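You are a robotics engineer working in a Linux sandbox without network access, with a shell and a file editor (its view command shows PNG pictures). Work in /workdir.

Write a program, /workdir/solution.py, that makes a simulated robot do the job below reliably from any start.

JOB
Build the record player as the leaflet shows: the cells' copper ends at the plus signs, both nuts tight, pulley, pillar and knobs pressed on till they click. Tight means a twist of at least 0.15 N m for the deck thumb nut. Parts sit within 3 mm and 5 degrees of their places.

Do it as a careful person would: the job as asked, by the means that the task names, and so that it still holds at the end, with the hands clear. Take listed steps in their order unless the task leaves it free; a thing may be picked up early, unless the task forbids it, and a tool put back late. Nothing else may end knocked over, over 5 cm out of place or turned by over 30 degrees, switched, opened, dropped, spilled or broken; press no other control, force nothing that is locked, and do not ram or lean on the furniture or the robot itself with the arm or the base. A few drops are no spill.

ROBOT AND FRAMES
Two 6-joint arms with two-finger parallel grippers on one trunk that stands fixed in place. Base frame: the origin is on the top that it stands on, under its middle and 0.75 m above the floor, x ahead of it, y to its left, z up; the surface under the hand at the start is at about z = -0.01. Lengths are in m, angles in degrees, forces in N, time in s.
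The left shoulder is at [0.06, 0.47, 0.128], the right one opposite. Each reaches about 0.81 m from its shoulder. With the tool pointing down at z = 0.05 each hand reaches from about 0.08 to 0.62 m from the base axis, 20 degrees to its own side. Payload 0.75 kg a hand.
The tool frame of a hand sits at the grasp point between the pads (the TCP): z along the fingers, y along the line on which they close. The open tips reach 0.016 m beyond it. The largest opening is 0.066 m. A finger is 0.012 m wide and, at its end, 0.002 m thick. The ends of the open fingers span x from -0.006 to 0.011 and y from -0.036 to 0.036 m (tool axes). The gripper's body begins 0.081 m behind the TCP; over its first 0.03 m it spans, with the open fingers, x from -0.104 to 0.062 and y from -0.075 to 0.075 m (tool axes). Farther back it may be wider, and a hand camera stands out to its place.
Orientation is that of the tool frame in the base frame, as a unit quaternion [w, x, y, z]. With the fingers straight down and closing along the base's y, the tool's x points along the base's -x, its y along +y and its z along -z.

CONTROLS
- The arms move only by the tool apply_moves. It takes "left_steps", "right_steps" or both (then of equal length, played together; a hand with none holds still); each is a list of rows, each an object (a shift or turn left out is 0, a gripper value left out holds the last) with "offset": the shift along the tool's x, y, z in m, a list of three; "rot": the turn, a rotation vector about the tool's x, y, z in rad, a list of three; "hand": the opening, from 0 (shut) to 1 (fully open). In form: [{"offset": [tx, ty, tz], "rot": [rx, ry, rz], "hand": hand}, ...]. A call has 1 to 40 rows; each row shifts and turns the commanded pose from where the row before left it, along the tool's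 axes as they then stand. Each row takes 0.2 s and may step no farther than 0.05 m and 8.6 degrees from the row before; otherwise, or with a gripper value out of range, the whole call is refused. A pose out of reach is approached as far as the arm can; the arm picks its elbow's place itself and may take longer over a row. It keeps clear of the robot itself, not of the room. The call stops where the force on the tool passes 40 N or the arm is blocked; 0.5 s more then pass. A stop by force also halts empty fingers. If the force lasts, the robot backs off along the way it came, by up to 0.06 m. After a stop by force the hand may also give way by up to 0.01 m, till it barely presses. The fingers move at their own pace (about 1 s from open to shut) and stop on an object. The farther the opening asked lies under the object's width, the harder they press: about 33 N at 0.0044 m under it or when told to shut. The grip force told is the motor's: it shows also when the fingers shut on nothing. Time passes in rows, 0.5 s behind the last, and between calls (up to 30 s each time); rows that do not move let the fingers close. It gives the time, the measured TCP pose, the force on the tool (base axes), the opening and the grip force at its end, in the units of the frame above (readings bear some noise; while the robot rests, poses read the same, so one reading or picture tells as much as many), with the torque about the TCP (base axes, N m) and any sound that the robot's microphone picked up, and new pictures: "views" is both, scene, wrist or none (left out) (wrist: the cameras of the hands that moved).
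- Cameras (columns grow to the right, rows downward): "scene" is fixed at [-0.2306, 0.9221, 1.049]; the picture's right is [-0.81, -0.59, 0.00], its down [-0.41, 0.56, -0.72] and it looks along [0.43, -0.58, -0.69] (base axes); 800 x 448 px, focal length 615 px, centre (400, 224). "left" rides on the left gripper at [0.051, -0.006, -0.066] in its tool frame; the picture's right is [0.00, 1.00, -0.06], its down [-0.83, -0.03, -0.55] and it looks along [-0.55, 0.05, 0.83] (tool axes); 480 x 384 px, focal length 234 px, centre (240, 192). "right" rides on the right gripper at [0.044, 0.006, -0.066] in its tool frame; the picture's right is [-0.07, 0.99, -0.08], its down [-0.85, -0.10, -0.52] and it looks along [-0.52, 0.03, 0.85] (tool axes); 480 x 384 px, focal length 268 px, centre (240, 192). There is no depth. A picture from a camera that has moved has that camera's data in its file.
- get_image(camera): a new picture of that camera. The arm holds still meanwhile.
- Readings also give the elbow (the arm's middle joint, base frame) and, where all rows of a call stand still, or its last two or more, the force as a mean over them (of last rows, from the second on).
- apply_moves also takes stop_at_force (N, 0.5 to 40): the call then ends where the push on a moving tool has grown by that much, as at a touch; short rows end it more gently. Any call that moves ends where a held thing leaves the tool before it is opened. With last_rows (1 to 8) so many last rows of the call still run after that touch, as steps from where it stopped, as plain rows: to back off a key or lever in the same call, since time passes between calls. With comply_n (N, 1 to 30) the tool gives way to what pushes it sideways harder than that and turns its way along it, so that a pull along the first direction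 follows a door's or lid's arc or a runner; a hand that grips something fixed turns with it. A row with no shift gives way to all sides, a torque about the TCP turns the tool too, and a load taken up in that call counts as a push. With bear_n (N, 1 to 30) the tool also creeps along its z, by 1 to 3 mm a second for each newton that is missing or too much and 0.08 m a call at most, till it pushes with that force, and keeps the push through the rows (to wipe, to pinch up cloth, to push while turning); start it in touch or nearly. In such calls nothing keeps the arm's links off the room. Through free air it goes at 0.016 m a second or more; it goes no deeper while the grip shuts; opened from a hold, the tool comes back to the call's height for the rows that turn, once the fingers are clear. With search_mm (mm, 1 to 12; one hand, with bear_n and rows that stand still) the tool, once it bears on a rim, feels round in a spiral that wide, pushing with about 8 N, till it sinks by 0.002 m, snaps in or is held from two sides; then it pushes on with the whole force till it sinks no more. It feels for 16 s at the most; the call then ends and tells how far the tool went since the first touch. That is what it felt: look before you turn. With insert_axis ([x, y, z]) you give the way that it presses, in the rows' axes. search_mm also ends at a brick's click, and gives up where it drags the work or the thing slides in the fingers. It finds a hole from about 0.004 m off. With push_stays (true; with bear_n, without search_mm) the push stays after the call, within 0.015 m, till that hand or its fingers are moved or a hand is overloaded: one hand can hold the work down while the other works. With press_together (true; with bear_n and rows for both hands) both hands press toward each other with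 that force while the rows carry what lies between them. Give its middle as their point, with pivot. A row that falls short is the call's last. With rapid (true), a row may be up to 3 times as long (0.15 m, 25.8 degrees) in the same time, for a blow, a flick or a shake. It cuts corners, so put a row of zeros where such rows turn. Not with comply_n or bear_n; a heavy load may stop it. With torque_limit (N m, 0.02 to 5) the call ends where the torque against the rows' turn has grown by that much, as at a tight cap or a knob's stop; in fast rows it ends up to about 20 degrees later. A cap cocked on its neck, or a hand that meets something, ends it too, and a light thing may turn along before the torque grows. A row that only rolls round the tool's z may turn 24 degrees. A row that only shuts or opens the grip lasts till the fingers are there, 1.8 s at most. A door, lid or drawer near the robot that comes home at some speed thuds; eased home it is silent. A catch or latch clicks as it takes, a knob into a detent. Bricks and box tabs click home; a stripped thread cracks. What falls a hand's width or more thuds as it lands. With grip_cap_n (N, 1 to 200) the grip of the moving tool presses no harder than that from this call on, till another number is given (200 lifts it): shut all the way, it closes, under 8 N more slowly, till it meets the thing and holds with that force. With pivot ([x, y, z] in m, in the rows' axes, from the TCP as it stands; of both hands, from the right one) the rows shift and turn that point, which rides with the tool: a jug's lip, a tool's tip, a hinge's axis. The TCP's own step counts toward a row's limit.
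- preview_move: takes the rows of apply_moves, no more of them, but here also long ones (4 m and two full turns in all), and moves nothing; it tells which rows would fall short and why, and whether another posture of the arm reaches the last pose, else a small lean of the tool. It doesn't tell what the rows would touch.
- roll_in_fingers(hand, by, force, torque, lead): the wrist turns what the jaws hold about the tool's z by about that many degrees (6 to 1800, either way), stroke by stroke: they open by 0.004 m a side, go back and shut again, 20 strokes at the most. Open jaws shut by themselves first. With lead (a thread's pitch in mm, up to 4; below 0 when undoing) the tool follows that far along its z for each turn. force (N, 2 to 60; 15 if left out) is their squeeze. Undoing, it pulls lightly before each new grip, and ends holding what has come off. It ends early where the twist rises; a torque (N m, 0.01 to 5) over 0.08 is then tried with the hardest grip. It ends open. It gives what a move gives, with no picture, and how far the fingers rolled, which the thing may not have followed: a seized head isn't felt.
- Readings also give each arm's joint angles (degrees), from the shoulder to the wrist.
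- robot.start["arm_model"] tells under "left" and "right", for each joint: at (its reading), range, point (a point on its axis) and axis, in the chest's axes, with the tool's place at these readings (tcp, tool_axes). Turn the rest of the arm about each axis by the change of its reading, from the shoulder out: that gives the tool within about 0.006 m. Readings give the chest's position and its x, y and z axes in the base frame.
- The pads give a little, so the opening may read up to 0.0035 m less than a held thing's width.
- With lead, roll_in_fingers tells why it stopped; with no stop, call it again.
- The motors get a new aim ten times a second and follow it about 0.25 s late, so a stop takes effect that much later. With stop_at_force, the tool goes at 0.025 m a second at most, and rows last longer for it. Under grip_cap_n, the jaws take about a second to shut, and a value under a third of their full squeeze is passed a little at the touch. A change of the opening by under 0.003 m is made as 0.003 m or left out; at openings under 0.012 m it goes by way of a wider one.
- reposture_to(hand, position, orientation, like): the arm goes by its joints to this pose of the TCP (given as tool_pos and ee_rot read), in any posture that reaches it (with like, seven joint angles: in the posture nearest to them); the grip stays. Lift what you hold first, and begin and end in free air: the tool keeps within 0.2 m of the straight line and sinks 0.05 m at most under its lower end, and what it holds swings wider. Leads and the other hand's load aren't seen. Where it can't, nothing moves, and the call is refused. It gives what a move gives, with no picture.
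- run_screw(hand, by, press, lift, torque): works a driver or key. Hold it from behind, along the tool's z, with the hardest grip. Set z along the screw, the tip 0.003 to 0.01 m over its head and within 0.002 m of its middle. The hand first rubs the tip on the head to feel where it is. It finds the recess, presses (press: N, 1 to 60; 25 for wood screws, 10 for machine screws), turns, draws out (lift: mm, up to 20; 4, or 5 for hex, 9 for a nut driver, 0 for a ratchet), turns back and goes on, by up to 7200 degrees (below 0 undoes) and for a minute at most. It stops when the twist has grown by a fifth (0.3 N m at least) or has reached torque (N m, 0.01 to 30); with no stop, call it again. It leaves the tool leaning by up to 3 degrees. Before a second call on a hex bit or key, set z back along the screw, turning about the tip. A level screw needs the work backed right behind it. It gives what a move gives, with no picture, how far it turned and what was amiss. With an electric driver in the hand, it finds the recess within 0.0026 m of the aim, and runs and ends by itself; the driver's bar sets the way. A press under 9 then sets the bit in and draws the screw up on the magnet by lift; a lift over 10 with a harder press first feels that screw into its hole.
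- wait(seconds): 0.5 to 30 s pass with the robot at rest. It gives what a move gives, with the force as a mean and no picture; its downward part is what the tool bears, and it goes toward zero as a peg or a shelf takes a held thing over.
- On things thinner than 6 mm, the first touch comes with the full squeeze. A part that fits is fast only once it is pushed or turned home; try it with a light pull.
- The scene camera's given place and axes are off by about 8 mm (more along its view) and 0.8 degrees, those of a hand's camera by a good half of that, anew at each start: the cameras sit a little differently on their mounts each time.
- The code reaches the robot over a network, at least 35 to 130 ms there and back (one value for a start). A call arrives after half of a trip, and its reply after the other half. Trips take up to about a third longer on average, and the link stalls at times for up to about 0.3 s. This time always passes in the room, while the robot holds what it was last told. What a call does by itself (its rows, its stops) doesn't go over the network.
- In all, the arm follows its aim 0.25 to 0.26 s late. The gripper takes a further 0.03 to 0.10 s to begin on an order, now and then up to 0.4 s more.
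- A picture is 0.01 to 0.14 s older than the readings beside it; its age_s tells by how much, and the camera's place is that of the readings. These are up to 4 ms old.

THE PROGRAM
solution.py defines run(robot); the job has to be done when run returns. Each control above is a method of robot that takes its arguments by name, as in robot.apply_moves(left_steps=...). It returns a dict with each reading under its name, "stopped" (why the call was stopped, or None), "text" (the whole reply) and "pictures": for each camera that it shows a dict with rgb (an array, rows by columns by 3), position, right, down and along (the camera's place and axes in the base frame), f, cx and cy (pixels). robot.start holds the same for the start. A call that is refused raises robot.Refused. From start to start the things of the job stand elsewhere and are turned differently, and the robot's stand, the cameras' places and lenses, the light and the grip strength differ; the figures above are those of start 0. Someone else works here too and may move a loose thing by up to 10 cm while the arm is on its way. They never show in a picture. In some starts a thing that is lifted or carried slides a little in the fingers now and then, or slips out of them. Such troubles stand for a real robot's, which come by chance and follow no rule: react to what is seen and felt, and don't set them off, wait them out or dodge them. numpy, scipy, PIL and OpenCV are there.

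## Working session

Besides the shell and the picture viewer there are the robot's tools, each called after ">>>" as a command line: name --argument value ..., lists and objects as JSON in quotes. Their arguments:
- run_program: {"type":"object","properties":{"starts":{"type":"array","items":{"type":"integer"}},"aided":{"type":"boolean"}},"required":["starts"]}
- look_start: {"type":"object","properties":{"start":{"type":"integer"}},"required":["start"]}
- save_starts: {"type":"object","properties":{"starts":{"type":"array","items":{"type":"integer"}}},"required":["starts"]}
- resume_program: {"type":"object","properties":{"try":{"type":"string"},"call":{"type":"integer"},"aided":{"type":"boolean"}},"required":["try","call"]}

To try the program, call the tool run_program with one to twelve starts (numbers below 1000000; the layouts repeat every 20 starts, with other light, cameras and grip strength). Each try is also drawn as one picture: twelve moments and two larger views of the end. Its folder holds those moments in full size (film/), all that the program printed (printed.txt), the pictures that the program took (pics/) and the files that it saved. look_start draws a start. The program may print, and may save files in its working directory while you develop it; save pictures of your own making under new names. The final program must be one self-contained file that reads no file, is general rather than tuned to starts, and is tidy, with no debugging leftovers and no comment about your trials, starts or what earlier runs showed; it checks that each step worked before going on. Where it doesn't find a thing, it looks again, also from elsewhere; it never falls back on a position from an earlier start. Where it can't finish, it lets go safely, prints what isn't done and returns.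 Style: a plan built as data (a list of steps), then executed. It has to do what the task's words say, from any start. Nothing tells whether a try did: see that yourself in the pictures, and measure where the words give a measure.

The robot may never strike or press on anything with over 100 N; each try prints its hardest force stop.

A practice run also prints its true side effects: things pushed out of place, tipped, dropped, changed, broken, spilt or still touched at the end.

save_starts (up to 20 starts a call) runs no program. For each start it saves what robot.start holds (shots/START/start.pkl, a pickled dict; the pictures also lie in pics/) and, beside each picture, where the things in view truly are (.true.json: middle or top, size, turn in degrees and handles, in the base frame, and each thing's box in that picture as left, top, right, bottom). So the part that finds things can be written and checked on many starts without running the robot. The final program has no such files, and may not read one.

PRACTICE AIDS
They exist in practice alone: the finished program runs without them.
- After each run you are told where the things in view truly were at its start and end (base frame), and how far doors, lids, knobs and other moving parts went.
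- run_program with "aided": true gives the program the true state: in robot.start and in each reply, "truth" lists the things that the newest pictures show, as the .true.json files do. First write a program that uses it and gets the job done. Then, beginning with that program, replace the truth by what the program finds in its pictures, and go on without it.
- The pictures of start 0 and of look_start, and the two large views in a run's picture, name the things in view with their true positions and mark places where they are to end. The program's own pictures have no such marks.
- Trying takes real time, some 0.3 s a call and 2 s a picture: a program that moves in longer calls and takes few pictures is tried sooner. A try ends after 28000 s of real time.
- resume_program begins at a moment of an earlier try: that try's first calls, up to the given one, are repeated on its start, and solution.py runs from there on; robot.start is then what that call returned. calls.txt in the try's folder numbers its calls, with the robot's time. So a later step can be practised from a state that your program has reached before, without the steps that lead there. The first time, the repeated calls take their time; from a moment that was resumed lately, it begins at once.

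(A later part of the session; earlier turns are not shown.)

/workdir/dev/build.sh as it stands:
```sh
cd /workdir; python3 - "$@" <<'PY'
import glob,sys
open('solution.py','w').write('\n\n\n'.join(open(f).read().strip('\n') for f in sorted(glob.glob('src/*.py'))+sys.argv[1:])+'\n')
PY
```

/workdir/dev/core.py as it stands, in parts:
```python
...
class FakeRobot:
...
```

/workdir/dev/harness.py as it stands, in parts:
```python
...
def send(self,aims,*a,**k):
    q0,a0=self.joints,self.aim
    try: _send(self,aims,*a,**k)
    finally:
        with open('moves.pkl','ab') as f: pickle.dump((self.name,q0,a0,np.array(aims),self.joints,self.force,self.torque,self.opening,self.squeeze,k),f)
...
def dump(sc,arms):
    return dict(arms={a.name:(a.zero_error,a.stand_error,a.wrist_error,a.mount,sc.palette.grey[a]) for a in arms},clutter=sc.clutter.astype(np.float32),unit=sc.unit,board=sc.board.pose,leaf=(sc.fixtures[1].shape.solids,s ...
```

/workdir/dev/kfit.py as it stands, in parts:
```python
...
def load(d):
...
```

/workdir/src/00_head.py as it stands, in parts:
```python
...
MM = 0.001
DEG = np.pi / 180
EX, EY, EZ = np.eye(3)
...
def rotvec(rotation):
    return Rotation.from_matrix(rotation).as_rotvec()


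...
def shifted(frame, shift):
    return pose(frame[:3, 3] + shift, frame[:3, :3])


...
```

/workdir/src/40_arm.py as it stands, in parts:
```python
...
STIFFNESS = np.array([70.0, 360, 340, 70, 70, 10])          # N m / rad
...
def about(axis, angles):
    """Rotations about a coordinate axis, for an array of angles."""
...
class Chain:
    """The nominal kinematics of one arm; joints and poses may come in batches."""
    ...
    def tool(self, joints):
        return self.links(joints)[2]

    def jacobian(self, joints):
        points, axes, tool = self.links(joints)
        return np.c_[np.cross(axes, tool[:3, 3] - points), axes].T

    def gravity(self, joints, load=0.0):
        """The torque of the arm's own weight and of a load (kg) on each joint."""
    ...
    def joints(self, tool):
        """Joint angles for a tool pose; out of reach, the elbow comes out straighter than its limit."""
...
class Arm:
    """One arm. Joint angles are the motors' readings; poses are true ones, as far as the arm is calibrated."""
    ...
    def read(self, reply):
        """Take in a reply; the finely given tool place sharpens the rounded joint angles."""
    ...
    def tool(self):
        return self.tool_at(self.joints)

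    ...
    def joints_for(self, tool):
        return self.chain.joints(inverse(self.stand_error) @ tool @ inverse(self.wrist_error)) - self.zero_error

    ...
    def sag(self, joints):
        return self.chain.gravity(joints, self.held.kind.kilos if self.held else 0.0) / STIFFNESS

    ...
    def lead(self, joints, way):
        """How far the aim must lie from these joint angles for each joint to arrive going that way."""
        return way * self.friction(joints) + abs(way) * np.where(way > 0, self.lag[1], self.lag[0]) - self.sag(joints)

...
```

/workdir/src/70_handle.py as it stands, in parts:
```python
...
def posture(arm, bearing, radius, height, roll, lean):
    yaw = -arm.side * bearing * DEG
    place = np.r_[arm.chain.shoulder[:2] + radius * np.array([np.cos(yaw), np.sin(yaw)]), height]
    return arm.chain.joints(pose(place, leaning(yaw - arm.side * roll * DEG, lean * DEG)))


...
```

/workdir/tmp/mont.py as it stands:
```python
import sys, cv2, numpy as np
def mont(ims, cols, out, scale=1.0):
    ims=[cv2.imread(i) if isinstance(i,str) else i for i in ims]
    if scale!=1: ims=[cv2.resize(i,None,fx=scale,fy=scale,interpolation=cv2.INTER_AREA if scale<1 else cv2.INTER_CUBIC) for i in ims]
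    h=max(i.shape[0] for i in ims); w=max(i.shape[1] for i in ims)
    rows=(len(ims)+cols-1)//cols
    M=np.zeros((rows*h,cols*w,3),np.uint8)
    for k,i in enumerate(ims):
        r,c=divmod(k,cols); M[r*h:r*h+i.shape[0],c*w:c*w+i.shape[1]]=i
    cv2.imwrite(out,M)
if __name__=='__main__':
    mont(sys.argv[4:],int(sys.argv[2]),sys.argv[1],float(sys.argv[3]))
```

>>> run_program --starts '[0,1,2,3,4]' --aided true

```text
start 0: the program ran to its end; ended at 98 s after 71 calls; force stops 0; side effects: none; picture: runs/013_start0/film.png
truly, at the start (base frame, m): record player case middle [0.435, 0.076, 0.033], turned -90.0 degrees; turntable motor middle [0.237, -0.114, 0.028], turned -93.0 degrees; small loudspeaker middle [0.2, -0.255, 0.016], turned -124.0 degrees; baby cell middle [0.301, 0.166, 0.014], turned -93.0 degrees; baby cell middle [0.259, 0.093, 0.014], turned 87.0 degrees; deck plate middle [0.397, 0.37, 0.026], turned 167.0 degrees; idler wheel middle [0.316, -0.173, 0.007], turned -93.0 degrees; turntable platter middle [0.448, -0.184, 0.014], turned 166.0 degrees; tone arm middle [0.151, 0.172, -0.001], turned -128.0 degrees; counterweight middle [0.222, 0.283, 0.01], turned 93.0 degrees; deck thumb nut middle [0.404, -0.327, 0.008], turned 165.0 degrees; deck thumb nut middle [0.462, -0.323, 0.008], turned 124.0 degrees; motor pulley middle [0.315, -0.109, 0.008], turned -93.0 degrees; tone arm pillar middle [0.335, -0.225, 0.013], turned -171.0 degrees; push-on control cap middle [0.246, -0.331, 0.01], turned -50.0 degrees; push-on control cap middle [0.342, -0.356, -0.002], turned -175.0 degrees
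truly, at the end (base frame, m): record player case middle [0.435, 0.076, 0.033], turned -90.0 degrees; turntable motor middle [0.237, -0.114, 0.028], turned -93.0 degrees; small loudspeaker middle [0.2, -0.255, 0.016], turned -124.0 degrees; baby cell middle [0.301, 0.166, 0.014], turned -93.0 degrees; baby cell middle [0.259, 0.093, 0.014], turned 87.0 degrees; deck plate middle [0.397, 0.37, 0.026], turned 167.0 degrees; idler wheel middle [0.316, -0.173, 0.007], turned -93.0 degrees; turntable platter middle [0.448, -0.184, 0.014], turned 166.0 degrees; tone arm middle [0.151, 0.172, -0.001], turned -128.0 degrees; deck thumb nut middle [0.404, -0.327, 0.008], turned 165.0 degrees; deck thumb nut middle [0.462, -0.323, 0.008], turned 124.0 degrees; motor pulley middle [0.315, -0.109, 0.008], turned -93.0 degrees; tone arm pillar middle [0.335, -0.225, 0.013], turned -171.0 degrees; push-on control cap middle [0.246, -0.331, 0.01], turned -50.0 degrees; push-on control cap middle [0.342, -0.356, -0.002], turned -175.0 degrees; grey project board middle [0.374, 0.071, 0.002], turned -93.0 degrees

start 1: the program ran to its end; ended at 155 s after 71 calls; force stops 0; side effects: none; picture: runs/013_start1/film.png
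truly, at the start (base frame, m): record player case middle [0.36, -0.003, 0.032], turned -101.0 degrees; turntable motor middle [0.148, -0.153, 0.027], turned -103.0 degrees; small loudspeaker middle [0.135, -0.229, 0.015], turned -103.0 degrees; baby cell middle [0.136, 0.177, 0.003], turned -40.0 degrees; baby cell middle [0.128, 0.102, 0.003], turned 74.0 degrees; deck plate middle [0.377, 0.273, 0.026], turned 168.0 degrees; idler wheel middle [0.215, -0.222, 0.007], turned -103.0 degrees; turntable platter middle [0.321, -0.241, 0.014], turned 120.0 degrees; tone arm middle [0.238, 0.007, 0.011], turned 167.0 degrees; counterweight middle [0.32, 0.167, 0.011], turned 167.0 degrees; deck thumb nut middle [0.282, -0.368, 0.008], turned 71.0 degrees; deck thumb nut middle [0.316, -0.377, 0.008], turned -98.0 degrees; motor pulley middle [0.224, -0.161, 0.008], turned -103.0 degrees; tone arm pillar middle [0.224, -0.289, 0.021], turned -172.0 degrees; push-on control cap middle [0.091, -0.354, 0.01], turned -34.0 degrees; push-on control cap middle [0.215, -0.372, 0.01], turned -97.0 degrees
truly, at the end (base frame, m): record player case middle [0.36, -0.003, 0.032], turned -101.0 degrees; turntable motor middle [0.148, -0.153, 0.027], turned -103.0 degrees; small loudspeaker middle [0.135, -0.229, 0.015], turned -103.0 degrees; baby cell middle [0.136, 0.177, 0.003], turned -40.0 degrees; baby cell middle [0.128, 0.102, 0.003], turned 74.0 degrees; deck plate middle [0.377, 0.273, 0.026], turned 168.0 degrees; idler wheel middle [0.215, -0.222, 0.007], turned -103.0 degrees; turntable platter middle [0.321, -0.241, 0.014], turned 120.0 degrees; tone arm middle [0.238, 0.007, 0.011], turned 167.0 degrees; counterweight middle [0.32, 0.167, 0.011], turned 167.0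 degrees; deck thumb nut middle [0.282, -0.368, 0.008], turned 71.0 degrees; deck thumb nut middle [0.316, -0.377, 0.008], turned -98.0 degrees; motor pulley middle [0.224, -0.161, 0.008], turned -103.0 degrees; tone arm pillar middle [0.224, -0.289, 0.021], turned -172.0 degrees; push-on control cap middle [0.091, -0.354, 0.01], turned -34.0 degrees; push-on control cap middle [0.215, -0.372, 0.01], turned -97.0 degrees

start 2: the program ran to its end; ended at 169 s after 71 calls; force stops 0; side effects: none; picture: runs/013_start2/film.png
truly, at the start (base frame, m): record player case middle [0.424, -0.004, 0.04], turned -89.0 degrees; turntable motor middle [0.224, -0.203, 0.035], turned -90.0 degrees; small loudspeaker middle [0.252, -0.465, 0.011], turned 66.0 degrees; baby cell middle [0.228, 0.137, 0.022], turned 2.0 degrees; baby cell middle [0.154, 0.075, 0.016], turned 7.0 degrees; deck plate middle [0.359, 0.279, 0.034], turned 180.0 degrees; idler wheel middle [0.307, -0.257, 0.014], turned -90.0 degrees; turntable platter middle [0.439, -0.295, 0.021], turned 59.0 degrees; tone arm middle [0.279, -0.021, 0.018], turned 180.0 degrees; counterweight middle [0.187, 0.021, 0.017], turned 30.0 degrees; deck thumb nut middle [0.47, -0.402, 0.015], turned -107.0 degrees; deck thumb nut middle [0.321, -0.416, 0.015], turned 88.0 degrees; motor pulley middle [0.303, -0.193, 0.015], turned -90.0 degrees; tone arm pillar middle [0.348, -0.293, 0.02], turned 31.0 degrees; push-on control cap middle [0.28, -0.298, 0.017], turned -104.0 degrees; push-on control cap middle [0.4, -0.386, 0.017], turned 60.0 degrees
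truly, at the end (base frame, m): record player case middle [0.424, -0.004, 0.04], turned -89.0 degrees; turntable motor middle [0.224, -0.203, 0.035], turned -90.0 degrees; small loudspeaker middle [0.252, -0.465, 0.011], turned 66.0 degrees; baby cell middle [0.228, 0.137, 0.022], turned 2.0 degrees; baby cell middle [0.154, 0.075, 0.016], turned 7.0 degrees; deck plate middle [0.359, 0.279, 0.034], turned 180.0 degrees; idler wheel middle [0.307, -0.257, 0.014], turned -90.0 degrees; turntable platter middle [0.439, -0.295, 0.021], turned 59.0 degrees; tone arm middle [0.279, -0.021, 0.018], turned 180.0 degrees; counterweight middle [0.187, 0.021, 0.017], turned 30.0 degrees; deck thumb nut middle [0.47, -0.402, 0.015], turned -107.0 degrees; deck thumb nut middle [0.321, -0.416, 0.015], turned 88.0 degrees; motor pulley middle [0.303, -0.193, 0.015], turned -90.0 degrees; tone arm pillar middle [0.348, -0.293, 0.02], turned 31.0 degrees; push-on control cap middle [0.28, -0.298, 0.017], turned -104.0 degrees; push-on control cap middle [0.4, -0.386, 0.017], turned 60.0 degrees

start 3: the program ran to its end; ended at 71 s after 71 calls; force stops 0; side effects: none; picture: runs/013_start3/film.png
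truly, at the start (base frame, m): record player case middle [0.391, 0.032, 0.037], turned -81.0 degrees; turntable motor middle [0.188, -0.149, 0.032], turned -92.0 degrees; small loudspeaker middle [0.095, -0.253, 0.008], turned -69.0 degrees; baby cell middle [0.101, 0.108, 0.007], turned -62.0 degrees; baby cell middle [0.206, 0.056, 0.019], turned 88.0 degrees; deck plate middle [0.35, 0.303, 0.03], turned -174.0 degrees; idler wheel middle [0.268, -0.205, 0.011], turned -92.0 degrees; turntable platter middle [0.388, -0.246, 0.018], turned 123.0 degrees; tone arm middle [0.248, 0.025, 0.015], turned 178.0 degrees; counterweight middle [0.137, 0.107, 0.002], turned -116.0 degrees; deck thumb nut middle [0.328, -0.37, 0.012], turned 92.0 degrees; deck thumb nut middle [0.448, -0.35, 0.012], turned -161.0 degrees; motor pulley middle [0.265, -0.143, 0.012], turned -92.0 degrees; tone arm pillar middle [0.265, -0.272, 0.029], turned 108.0 degrees; push-on control cap middle [0.197, -0.336, 0.014], turned -74.0 degrees; push-on control cap middle [0.279, -0.359, 0.014], turned -123.0 degrees
truly, at the end (base frame, m): record player case middle [0.391, 0.032, 0.037], turned -81.0 degrees; turntable motor middle [0.188, -0.149, 0.032], turned -92.0 degrees; small loudspeaker middle [0.095, -0.253, 0.008], turned -69.0 degrees; baby cell middle [0.101, 0.108, 0.007], turned -62.0 degrees; baby cell middle [0.206, 0.056, 0.019], turned 88.0 degrees; deck plate middle [0.35, 0.303, 0.03], turned -174.0 degrees; idler wheel middle [0.268, -0.205, 0.011], turned -92.0 degrees; turntable platter middle [0.388, -0.246, 0.018], turned 123.0 degrees; tone arm middle [0.248, 0.025, 0.015], turned 178.0 degrees; counterweight middle [0.137, 0.107, 0.002], turned -116.0 degrees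; deck thumb nut middle [0.328, -0.37, 0.012], turned 92.0 degrees; deck thumb nut middle [0.448, -0.35, 0.012], turned -161.0 degrees; motor pulley middle [0.265, -0.143, 0.012], turned -92.0 degrees; tone arm pillar middle [0.265, -0.272, 0.029], turned 108.0 degrees; push-on control cap middle [0.197, -0.336, 0.014], turned -74.0 degrees; push-on control cap middle [0.279, -0.359, 0.014], turned -123.0 degrees

start 4: the program ran to its end; ended at 127 s after 71 calls; force stops 0; side effects: none; picture: runs/013_start4/film.png
truly, at the start (base frame, m): record player case middle [0.426, 0.004, 0.039], turned -94.0 degrees; turntable motor middle [0.236, -0.163, 0.034], turned -91.0 degrees; small loudspeaker middle [0.169, -0.372, 0.011], turned -69.0 degrees; baby cell middle [0.248, 0.12, 0.021], turned 89.0 degrees; baby cell middle [0.248, 0.04, 0.021], turned 89.0 degrees; deck plate middle [0.372, 0.315, 0.033], turned 4.0 degrees; idler wheel middle [0.316, -0.216, 0.014], turned -91.0 degrees; turntable platter middle [0.438, -0.259, 0.021], turned -41.0 degrees; tone arm middle [0.175, 0.105, 0.006], turned 4.0 degrees; counterweight middle [0.233, -0.054, 0.017], turned -91.0 degrees; deck thumb nut middle [0.347, -0.348, 0.015], turned 84.0 degrees; deck thumb nut middle [0.424, -0.426, 0.003], turned -49.0 degrees; motor pulley middle [0.312, -0.155, 0.015], turned -91.0 degrees; tone arm pillar middle [0.316, -0.282, 0.031], turned 18.0 degrees; push-on control cap middle [0.238, -0.312, 0.017], turned 75.0 degrees; push-on control cap middle [0.468, -0.432, 0.005], turned 179.0 degrees
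truly, at the end (base frame, m): record player case middle [0.426, 0.004, 0.039], turned -94.0 degrees; turntable motor middle [0.236, -0.163, 0.034], turned -91.0 degrees; small loudspeaker middle [0.169, -0.372, 0.011], turned -69.0 degrees; baby cell middle [0.248, 0.12, 0.021], turned 89.0 degrees; baby cell middle [0.248, 0.04, 0.021], turned 89.0 degrees; deck plate middle [0.372, 0.315, 0.033], turned 4.0 degrees; idler wheel middle [0.316, -0.216, 0.014], turned -91.0 degrees; turntable platter middle [0.438, -0.259, 0.021], turned -41.0 degrees; tone arm middle [0.175, 0.105, 0.006], turned 4.0 degrees; counterweight middle [0.233, -0.054, 0.017], turned -91.0 degrees; deck thumb nut middle [0.347, -0.348, 0.015], turned 84.0 degrees; deck thumb nut middle [0.424, -0.426, 0.003], turned -49.0 degrees; motor pulley middle [0.312, -0.155, 0.015], turned -91.0 degrees; tone arm pillar middle [0.316, -0.282, 0.031], turned 18.0 degrees; push-on control cap middle [0.238, -0.312, 0.017], turned 75.0 degrees; push-on control cap middle [0.468, -0.432, 0.005], turned 179.0 degrees
```

```bash
cd /workdir && cat > dev/fine.py <<'EOF'
exec(open('/workdir/dev/core.py').read())
for f in sorted(glob.glob(f'/workdir/runs/{sys.argv[1]}_start*/fine.pkl')):
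    L=pickle.load(open(f,'rb')); q0,a0,goal,aim,q,F,sag,miss=(np.array(c) for c in zip(*L))
    way=np.sign(goal-q0)*(abs(goal-q0)>.025*DEG); e=(q-aim-sag)/DEG
    print(f[-16:],'cart std',miss.std(0)/MM,'mean',miss.mean(0)/MM)
    for s in (1,-1): print('  way',s,'mean',np.array([e[way[:,j]==s,j].mean() for j in range(6)]),'std',np.array([e[way[:,j]==s,j].std() for j in range(6)]))
EOF
python3 dev/fine.py 013
```

```text
_start0/fine.pkl cart std [0.73 0.67 0.81] mean [0.36 0.11 0.45]
  way 1 mean [-0.21 -0.66 -0.35 -0.04 -0.13  0.19] std [0.07 0.08 0.15 0.09 0.16 0.14]
  way -1 mean [ 0.29  0.5   0.43 -0.   -0.1   0.29] std [0.06 0.1  0.14 0.09 0.18 0.13]
_start1/fine.pkl cart std [0.88 0.92 0.94] mean [0.06 0.11 0.57]
  way 1 mean [-0.25 -0.64 -0.36  0.   -0.02  0.12] std [0.05 0.11 0.19 0.1  0.17 0.14]
  way -1 mean [ 0.27  0.44  0.39  0.05 -0.    0.19] std [0.08 0.12 0.16 0.08 0.2  0.09]
_start2/fine.pkl cart std [0.79 0.79 1.32] mean [-0.29 -0.39 -1.36]
  way 1 mean [-0.15 -0.15  0.18  0.02 -0.38 -0.03] std [0.08 0.12 0.16 0.11 0.18 0.16]
  way -1 mean [ 0.03  0.15  0.29  0.1  -0.44 -0.02] std [0.09 0.08 0.13 0.12 0.15 0.13]
_start3/fine.pkl cart std [0.6  0.63 0.95] mean [ 0.12 -0.17  0.28]
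  way 1 mean [-0.25 -0.69 -0.47 -0.08 -0.15 -0.29] std [0.09 0.11 0.2  0.13 0.2  0.16]
  way -1 mean [0.24 0.63 0.46 0.12 0.05 0.36] std [0.09 0.13 0.17 0.1  0.2  0.2 ]
_start4/fine.pkl cart std [0.65 0.67 0.69] mean [-0.35  0.5  -0.12]
  way 1 mean [-0.24 -0.7  -0.46  0.   -0.12  0.09] std [0.08 0.1  0.14 0.16 0.17 0.13]
  way -1 mean [-0.18 -0.63 -0.38 -0.08 -0.08  0.09] std [0.09 0.1  0.18 0.12 0.11 0.1 ]
```

```bash
cd /workdir && cat > dev/fine2.py <<'EOF'
exec(open('/workdir/dev/core.py').read())
ch=Chain((0.06,0.47,0.128))
for st in (1,4,3):
    L=pickle.load(open(f'/workdir/runs/013_start{st}/fine.pkl','rb')); q0,a0,goal,aim,q,F,sag,miss=(np.array(c) for c in zip(*L))
    way=np.sign(q-q0); e=(q-aim-sag)
    if st!=4:
        for j in range(3):
            for s in (1,-1): e[way[:,j]==s,j]-=e[way[:,j]==s,j].mean()
    e-=e.mean(0); J=ch.jacobian(q[0]); R=about(2,q[0,0]); t=e@J.T; t=np.c_[t[:,:3]@R/MM,t[:,3:]@R/DEG]
    print(st,'twist std',t.std(0),'auto',np.array([np.corrcoef(e[1:,j],e[:-1,j])[0,1] for j in range(6)])); print(np.corrcoef(e.T)[:5,1:])
    if st==4:
        for i in range(10,30): print(e[i]/DEG, (q[i]-q[10])/DEG, F[i]@R)
EOF
python3 dev/fine2.py
```

```text
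1 twist std [0.93 1.65 1.25 0.08 0.19 0.23] auto [-0.09 -0.04  0.24  0.05 -0.09 -0.12]
[[-0.05 -0.04 -0.12  0.05  0.17]
 [ 1.   -0.67 -0.06  0.25 -0.21]
 [-0.67  1.    0.15 -0.57  0.12]
 [-0.06  0.15  1.    0.11 -0.23]
 [ 0.25 -0.57  0.11  1.   -0.07]]
4 twist std [0.56 0.75 0.68 0.13 0.14 0.09] auto [ 0.1  -0.01  0.03 -0.26  0.   -0.01]
[[-0.1   0.09 -0.26  0.03  0.53]
 [ 1.   -0.68  0.08  0.6  -0.05]
 [-0.68  1.   -0.05 -0.73  0.08]
 [ 0.08 -0.05  1.   -0.12 -0.65]
 [ 0.6  -0.73 -0.12  1.    0.18]]
[-0.03 -0.24  0.2  -0.15 -0.08  0.18] [0. 0. 0. 0. 0. 0.] [-0.5  -0.07  2.7 ]
[-0.02  0.15 -0.25 -0.05  0.19 -0.06] [ 0.25  0.29 -0.54  0.08  0.48  0.  ] [ 1.77 -0.5   3.3 ]
[-0.16  0.05 -0.05  0.03 -0.06 -0.17] [ 0.02  0.3  -0.52  0.17  0.29 -0.2 ] [ 2.12 -0.15  2.6 ]
[-0.07 -0.03  0.07 -0.06 -0.02  0.06] [-0.11  0.63 -0.68  0.1   0.2  -0.2 ] [ 2.05 -0.79  2.2 ]
[ 0.01 -0.14 -0.01 -0.1  -0.01 -0.03] [-0.33  0.81 -1.12  0.09  0.28 -0.6 ] [ 0.63 -1.35  2.2 ]
[-0.03  0.21 -0.33  0.11  0.2  -0.15] [-0.16  0.98 -1.19  0.28  0.42 -0.5 ] [-0.99  0.15  2.6 ]
[-0.18  0.04 -0.14 -0.05  0.11 -0.04] [-0.03  0.71 -0.94  0.09  0.37 -0.1 ] [-0.43 -0.28  0.6 ]
[-0.05  0.07 -0.22  0.23  0.04 -0.08] [ 0.04  0.48 -0.64  0.38  0.18 -0.2 ] [ 0.92 -0.64  2.3 ]
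[ 0.14  0.    0.05 -0.15  0.07  0.1 ] [ 0.36  0.84 -1.48 -0.02  0.9   0.1 ] [ 0.28 -0.57  1.6 ]
[ 0.02  0.07 -0.08 -0.19  0.12  0.21] [-0.07  1.36 -1.92 -0.03  0.8  -0.1 ] [ 0.28 -0.85  1.9 ]
[-0.13 -0.12  0.19  0.14 -0.11 -0.07] [-0.05  0.93 -0.85  0.28  0.02 -0.2 ] [ 2.68 -0.86  2.9 ]
[ 0.04  0.01 -0.07 -0.07  0.16  0.22] [ 0.13  0.64 -0.5   0.07  0.09  0.1 ] [-0.56  0.57  2.1 ]
[-0.04  0.13 -0.07 -0.14  0.06  0.01] [ 0.26  0.58 -0.12 -0.02 -0.2   0.1 ] [ 1.2 -0.5  2.1]
[-0.03  0.17 -0.28 -0.01  0.14  0.01] [ 0.55  0.31  0.23  0.08 -0.38  0.4 ] [ 0.14 -0.85  1.9 ]
[ 0.2   0.08 -0.21 -0.21  0.19  0.23] [ 0.76 -0.58  1.15 -0.12 -0.37  0.6 ] [ 1.13 -0.43  2.1 ]
[-0.03  0.05 -0.03  0.11  0.08 -0.11] [ 0.76  0.01  0.86  0.18 -0.63  0.5 ] [-0.78 -0.49  1.6 ]
[-0.05  0.16 -0.22 -0.08  0.22  0.03] [ 0.7   0.09  0.51 -0.   -0.29  0.6 ] [ 1.62 -1.21  2.6 ]
[ 0.05  0.04  0.01  0.18 -0.05  0.11] [ 0.63  0.2   0.46  0.27 -0.53  0.5 ] [1.84 0.42 1.8 ]
[-0.01  0.13 -0.08  0.14  0.12 -0.13] [ 0.99  0.39  0.41  0.2  -0.49  0.7 ] [ 2.82 -1.28  2.3 ]
[ 0.2  -0.05 -0.02 -0.16  0.06  0.11] [ 1.35 -0.18  0.61 -0.12 -0.3   1.1 ] [ 0.49 -0.5   1.1 ]
3 twist std [1.   1.56 2.34 0.13 0.34 0.26] auto [-0.11  0.12  0.18  0.33  0.16 -0.05]
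[[-0.01 -0.12 -0.51  0.17  0.65]
 [ 1.   -0.45 -0.07  0.31  0.08]
 [-0.45  1.    0.22 -0.69 -0.19]
 [-0.07  0.22  1.   -0.31 -0.57]
 [ 0.31 -0.69 -0.31  1.    0.14]]
```

```bash
cd /workdir && cat > dev/fine3.py <<'EOF'
exec(open('/workdir/dev/core.py').read())
ch=Arm(FakeRobot(1),'left').chain
L=pickle.load(open('/workdir/runs/012_start1/ik.pkl','rb'))
for tag,C,q,F,Tq,t in L[:16]+L[42:56]:
    a=ch.joints(C[-1]); e=q-a-ch.gravity(a)/STIFFNESS; R=about(2,q[0]); tau=ch.jacobian(q).T@np.r_[F,Tq]
    print(tag,e/DEG,F@R,Tq@R,tau[[0,3,4,5]],t)
EOF
python3 dev/fine3.py
```

```text
start [-0.38  1.02 -0.87  0.11  0.24 -0.33] [12.08 -0.8   2.22] [0.04 0.08 0.08] [-0.3  -0.13 -2.33 -0.08] 4.0
tan [-0.34  0.92 -0.61  0.11  0.07 -0.32] [10.59 -1.64  2.  ] [0.02 0.11 0.09] [-0.68 -0.31 -2.01 -0.09] 4.9
tan [-0.38  0.92 -0.62  0.12  0.06 -0.26] [11.21 -0.42  1.7 ] [0.04 0.06 0.09] [-0.11 -0.05 -2.18 -0.09] 5.7
tan [-0.38  0.91 -0.51  0.13 -0.13 -0.3 ] [11.23  0.08  1.5 ] [0.03 0.09 0.08] [ 0.11  0.04 -2.16 -0.08] 6.5
tan [-0.42  0.91 -0.51  0.13 -0.13 -0.33] [10.95 -0.07  1.9 ] [0.05 0.06 0.05] [ 0.02  0.03 -2.13 -0.05] 7.3
tan [-0.35  0.86 -0.38  0.13 -0.14 -0.27] [11.66 -1.39  1.4 ] [0.05 0.06 0.05] [-0.61 -0.23 -2.27 -0.05] 8.1
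tan [-0.39  0.86 -0.38  0.13 -0.14 -0.31] [11.69 -0.27  2.3 ] [0.04 0.07 0.07] [-0.06 -0.02 -2.27 -0.07] 8.9
tan [-0.29  0.77 -0.31  0.15 -0.17 -0.25] [11.41 -1.15  0.8 ] [0.03 0.06 0.08] [-0.47 -0.2  -2.22 -0.08] 9.7
tan [-0.31  0.77 -0.3   0.16 -0.17 -0.28] [ 9.25 -0.89  1.4 ] [0.04 0.05 0.1 ] [-0.32 -0.14 -1.8  -0.1 ] 10.4
tan [-0.25  0.69 -0.2   0.16 -0.14 -0.22] [12.92 -0.44  1.7 ] [0.01 0.09 0.09] [-0.12 -0.09 -2.49 -0.09] 11.2
tan [-0.29  0.69 -0.2   0.16 -0.14 -0.26] [11.86 -0.8   1.2 ] [0.06 0.08 0.11] [-0.27 -0.11 -2.29 -0.11] 12.0
tan [-0.31  0.69 -0.2   0.17 -0.14 -0.3 ] [11.58  0.37  1.2 ] [0.02 0.05 0.05] [ 0.22  0.09 -2.26 -0.05] 12.8
tan [-0.35  0.69 -0.19  0.17 -0.14 -0.33] [11.15 -1.42  0.9 ] [0.03 0.1  0.11] [-0.56 -0.27 -2.13 -0.11] 13.6
tan [-0.39  0.69 -0.19  0.17 -0.14 -0.37] [10.13 -0.77  1.7 ] [0.08 0.07 0.07] [-0.29 -0.08 -1.95 -0.07] 14.3
tan [-0.21  0.68 -0.21  0.18 -0.15 -0.21] [10.41  0.05  1.2 ] [0.08 0.07 0.1 ] [ 0.12  0.08 -2.01 -0.1 ] 15.1
tan [-0.25  0.67 -0.21  0.18 -0.15 -0.24] [10.21  0.02  1.7 ] [0.04 0.06 0.11] [ 0.11  0.04 -1.98 -0.11] 15.9
roll [-0.11  0.04  0.27  0.09 -0.34  0.25] [4.99 0.43 1.3 ] [ 0.01  0.05 -0.09] [ 0.11  0.11 -0.95  0.09] 37.7
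roll [-0.12  0.05  0.26  0.08 -0.35  0.35] [ 2.55 -0.13  0.1 ] [ 0.01 -0.09 -0.06] [-0.12 -0.   -0.6   0.06] 38.5
roll [-0.08  0.06  0.25  0.09 -0.08  0.45] [-1.78  0.45 -1.3 ] [ 0.05 -0.06 -0.04] [0.16 0.14 0.29 0.04] 39.3
roll [-0.08  0.06  0.25  0.09 -0.08  0.56] [ 0.2   0.03 -0.3 ] [-0.    0.07 -0.07] [-0.06  0.02  0.03  0.07] 40.0
roll [-0.1   0.04  0.37  0.27 -0.53 -0.04] [ 7.13 -0.36  1.3 ] [-0.03 -0.02 -0.03] [-0.2  -0.09 -1.45  0.03] 41.0
roll [-0.1   0.04  0.37  0.27 -0.53  0.06] [5.33 0.18 1.1 ] [ 0.04 -0.05  0.03] [ 0.11  0.07 -1.12 -0.03] 41.8
roll [-0.1   0.06  0.36  0.27 -0.35  0.16] [ 4.03 -0.62  1.1 ] [ 0.05 -0.07 -0.1 ] [-0.39 -0.05 -0.88  0.1 ] 42.6
roll [-0.09  0.04  0.36  0.27 -0.34  0.26] [ 4.19 -0.29 -0.5 ] [ 0.03 -0.07 -0.1 ] [-0.24 -0.01 -0.9   0.1 ] 43.4
roll [-0.08  0.04  0.36  0.26 -0.34  0.37] [ 4.21  0.22 -0.2 ] [ 0.02 -0.06 -0.12] [-0.03  0.08 -0.9   0.12] 44.2
roll [-0.09  0.06  0.31  0.26 -0.22  0.47] [-0.03  0.2  -1.2 ] [ 0.02 -0.06 -0.08] [ 0.01  0.07 -0.05  0.08] 44.9
roll [-0.08  0.06  0.31  0.26 -0.22  0.47] [ 0.82 -0.79 -1.3 ] [ 0.02  0.04 -0.09] [-0.45 -0.12 -0.12  0.09] 45.7
roll [-0.08  0.05  0.33  0.25 -0.2   0.57] [-1.29  0.52 -1.  ] [ 0.02 -0.08 -0.07] [0.17 0.13 0.18 0.07] 46.5
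roll [-0.07  0.05  0.33  0.25 -0.2   0.68] [-1.31 -0.7  -1.  ] [-0.01 -0.06 -0.08] [-0.4  -0.14  0.2   0.08] 47.3
pitch [-0.03 -0.57  0.54  0.21 -0.03  0.3 ] [-10.65   0.25  -1.6 ] [-0.02 -0.06 -0.08] [0.05 0.04 2.05 0.08] 48.3
```

```bash
cd /workdir && cat > body.py <<'EOF'
def run(robot):
    a=Arm(robot,'left')
    T0=a.chain.tool(posture(a,45,0.45,0.12,10,5))
    def quat(T): return np.roll(Rotation.from_matrix(T[:3,:3]).as_quat(),1).tolist()
    rep=robot.reposture_to(hand='left',position=T0[:3,3].tolist(),orientation=quat(T0)); a.read(rep); a.aim=a.chain.joints(T0)
    log=[]
    def one(tag,T,w,split=False):
        W=np.array([0,0,0,0,0,w*DEG]); goal=a.joints_for(T); q0=a.joints; a0=a.aim
        way=np.array([1,1,1,1,1,-1]); aim=goal+a.lead(goal,way); back=goal+a.lead(goal,-way)-way*0.5*DEG; back[5]=aim[5]
        a.send([back+W,back-W,back+0.7*(aim-back)+W,aim-W,aim+W,aim])
        log.append((tag,goal,aim,a.joints,a.force,a.torque,a.sag(goal),a.tool[:3,3]-T[:3,3]))
    for i in range(8): one('same',T0,0)
    for i in range(8): one('samew',T0,0.65)
    for i in range(30): one('xw',shifted(T0,i*0.15*MM*EX),0.65)
    for i in range(30): one('x',shifted(T0,i*0.15*MM*EX),0)
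    pickle.dump(log,open('fine.pkl','wb'))
EOF
bash dev/build.sh dev/harness.py dev/log.py body.py
```

```text
(no output)
```

>>> run_program --starts '[0]' --aided true

```text
start 0: the program ran to its end; ended at 136 s after 77 calls; force stops 0; side effects: none; picture: runs/014_start0/film.png
truly, at the start (base frame, m): record player case middle [0.435, 0.076, 0.033], turned -90.0 degrees; turntable motor middle [0.237, -0.114, 0.028], turned -93.0 degrees; small loudspeaker middle [0.2, -0.255, 0.016], turned -124.0 degrees; baby cell middle [0.301, 0.166, 0.014], turned -93.0 degrees; baby cell middle [0.259, 0.093, 0.014], turned 87.0 degrees; deck plate middle [0.397, 0.37, 0.026], turned 167.0 degrees; idler wheel middle [0.316, -0.173, 0.007], turned -93.0 degrees; turntable platter middle [0.448, -0.184, 0.014], turned 166.0 degrees; tone arm middle [0.151, 0.172, -0.001], turned -128.0 degrees; counterweight middle [0.222, 0.283, 0.01], turned 93.0 degrees; deck thumb nut middle [0.404, -0.327, 0.008], turned 165.0 degrees; deck thumb nut middle [0.462, -0.323, 0.008], turned 124.0 degrees; motor pulley middle [0.315, -0.109, 0.008], turned -93.0 degrees; tone arm pillar middle [0.335, -0.225, 0.013], turned -171.0 degrees; push-on control cap middle [0.246, -0.331, 0.01], turned -50.0 degrees; push-on control cap middle [0.342, -0.356, -0.002], turned -175.0 degrees
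truly, at the end (base frame, m): record player case middle [0.435, 0.076, 0.033], turned -90.0 degrees; turntable motor middle [0.237, -0.114, 0.028], turned -93.0 degrees; small loudspeaker middle [0.2, -0.255, 0.016], turned -124.0 degrees; baby cell middle [0.301, 0.166, 0.014], turned -93.0 degrees; baby cell middle [0.259, 0.093, 0.014], turned 87.0 degrees; deck plate middle [0.397, 0.37, 0.026], turned 167.0 degrees; idler wheel middle [0.316, -0.173, 0.007], turned -93.0 degrees; turntable platter middle [0.448, -0.184, 0.014], turned 166.0 degrees; tone arm middle [0.151, 0.172, -0.001], turned -128.0 degrees; deck thumb nut middle [0.404, -0.327, 0.008], turned 165.0 degrees; deck thumb nut middle [0.462, -0.323, 0.008], turned 124.0 degrees; motor pulley middle [0.315, -0.109, 0.008], turned -93.0 degrees; tone arm pillar middle [0.335, -0.225, 0.013], turned -171.0 degrees; push-on control cap middle [0.246, -0.331, 0.01], turned -50.0 degrees; push-on control cap middle [0.342, -0.356, -0.002], turned -175.0 degrees; grey project board middle [0.374, 0.071, 0.002], turned -93.0 degrees
```

```bash
cd /workdir && cat > dev/fine4.py <<'EOF'
exec(open('/workdir/dev/core.py').read())
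ch=Arm(FakeRobot(0),'left').chain
L=pickle.load(open(glob.glob('/workdir/runs/014_start0/fine.pkl')[0],'rb'))
for tag,goal,aim,q,F,Tq,sag,miss in L[:36]+L[46:62]:
    print(tag,np.round(miss/MM,1),rotvec(ch.tool(q)[:3,:3]@ch.tool(goal)[:3,:3].T)/DEG)
EOF
python3 dev/fine4.py
```

```text
same [-1.   0.6  0.5] [-0.04 -0.12  0.11]
same [-1.1 -0.3  2.2] [-0.01 -0.21 -0.05]
same [-1.3  0.9 -2.4] [0.32 0.26 0.21]
same [-0.8  0.6  0.5] [0.13 0.11 0.24]
same [-0.  -0.5 -0.3] [ 0.11 -0.07  0.14]
same [-0.2 -0.5  0.8] [ 0.11 -0.23  0.04]
same [-0.5  0.   0.1] [ 0.   -0.06  0.2 ]
same [-1.  -0.1  1.1] [-0.03  0.05  0.21]
samew [ 0.2  1.2 -1.4] [ 0.35 -0.01 -0.06]
samew [-0.6  0.  -1. ] [0.23 0.16 0.1 ]
samew [0.1 0.1 0.6] [-0.18  0.02  0.11]
samew [-0.3  0.1  0.5] [-0.2   0.    0.37]
samew [-0.3  0.4 -0.6] [-0.09  0.08  0.18]
samew [0.4 0.5 0.2] [-0.05  0.01  0.1 ]
samew [-0.1 -0.2  1.5] [-0.2  -0.03  0.05]
samew [ 0.6  0.5 -0.2] [-0.04 -0.01  0.02]
xw [0.5 0.3 1.4] [-0.14 -0.09 -0.  ]
xw [0.6 0.4 0.7] [-0.14  0.03 -0.1 ]
xw [-0.1 -0.   0.4] [0.07 0.   0.07]
xw [0.5 1.4 0.7] [ 0.12 -0.1   0.28]
xw [0.3 0.3 0.2] [ 0.05 -0.11  0.3 ]
xw [ 0.7 -0.2  0.3] [-0.22 -0.2  -0.08]
xw [0.1 0.  0.4] [-0.32 -0.02  0.05]
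xw [ 0.5  1.  -0.7] [0.08 0.12 0.24]
xw [0.5 0.5 0.6] [-0.13  0.06  0.1 ]
xw [0.3 0.3 0. ] [-0.01  0.02 -0.  ]
xw [0.  0.4 0.5] [-0.01  0.15  0.05]
xw [-0.6  1.8 -0.7] [0.07 0.22 0.04]
xw [0.5 0.1 0.8] [-0.05 -0.   -0.05]
xw [0.2 0.4 0.4] [0.1  0.16 0.06]
xw [-0.1  0.2 -0. ] [ 0.03  0.16 -0.03]
xw [1.  0.4 1.3] [-0.01 -0.03 -0.06]
xw [ 0.8 -0.3  1.2] [ 0.1  -0.02  0.  ]
xw [1.  0.2 1.4] [0.07 0.11 0.06]
xw [0.5 0.4 2.1] [ 0.04 -0.07 -0.03]
xw [1.1 0.6 0.9] [ 0.04  0.03 -0.09]
x [ 1.1 -0.  -1.2] [ 0.16 -0.07 -0.03]
x [ 0.8 -0.1  2.1] [ 0.09 -0.22  0.1 ]
x [1.6 0.8 3.2] [-0.05 -0.25  0.23]
x [1.4 1.1 1.6] [0.13 0.18 0.19]
x [1.5 0.3 1. ] [ 0.11 -0.11 -0.09]
x [0.9 1.6 0.1] [0.3  0.21 0.05]
x [1.3 0.6 0.7] [-0.02  0.03  0.08]
x [2.2 0.5 2.1] [-0.1  -0.21  0.08]
x [1.9 1.  1.2] [0.03 0.07 0.19]
x [1.6 0.7 1.5] [-0.02 -0.13  0.07]
x [ 2.3 -0.4  2.2] [ 0.04 -0.07 -0.05]
x [ 2.4 -1.2  4.1] [ 0.06 -0.18 -0.17]
x [ 1.8 -0.6  2.5] [0.   0.32 0.12]
x [ 1.8 -1.3  2.8] [-0.03 -0.13 -0.04]
x [ 1.5 -0.4  3. ] [-0.09 -0.06  0.1 ]
x [2.5 0.7 3.3] [-0.   -0.09  0.24]
```

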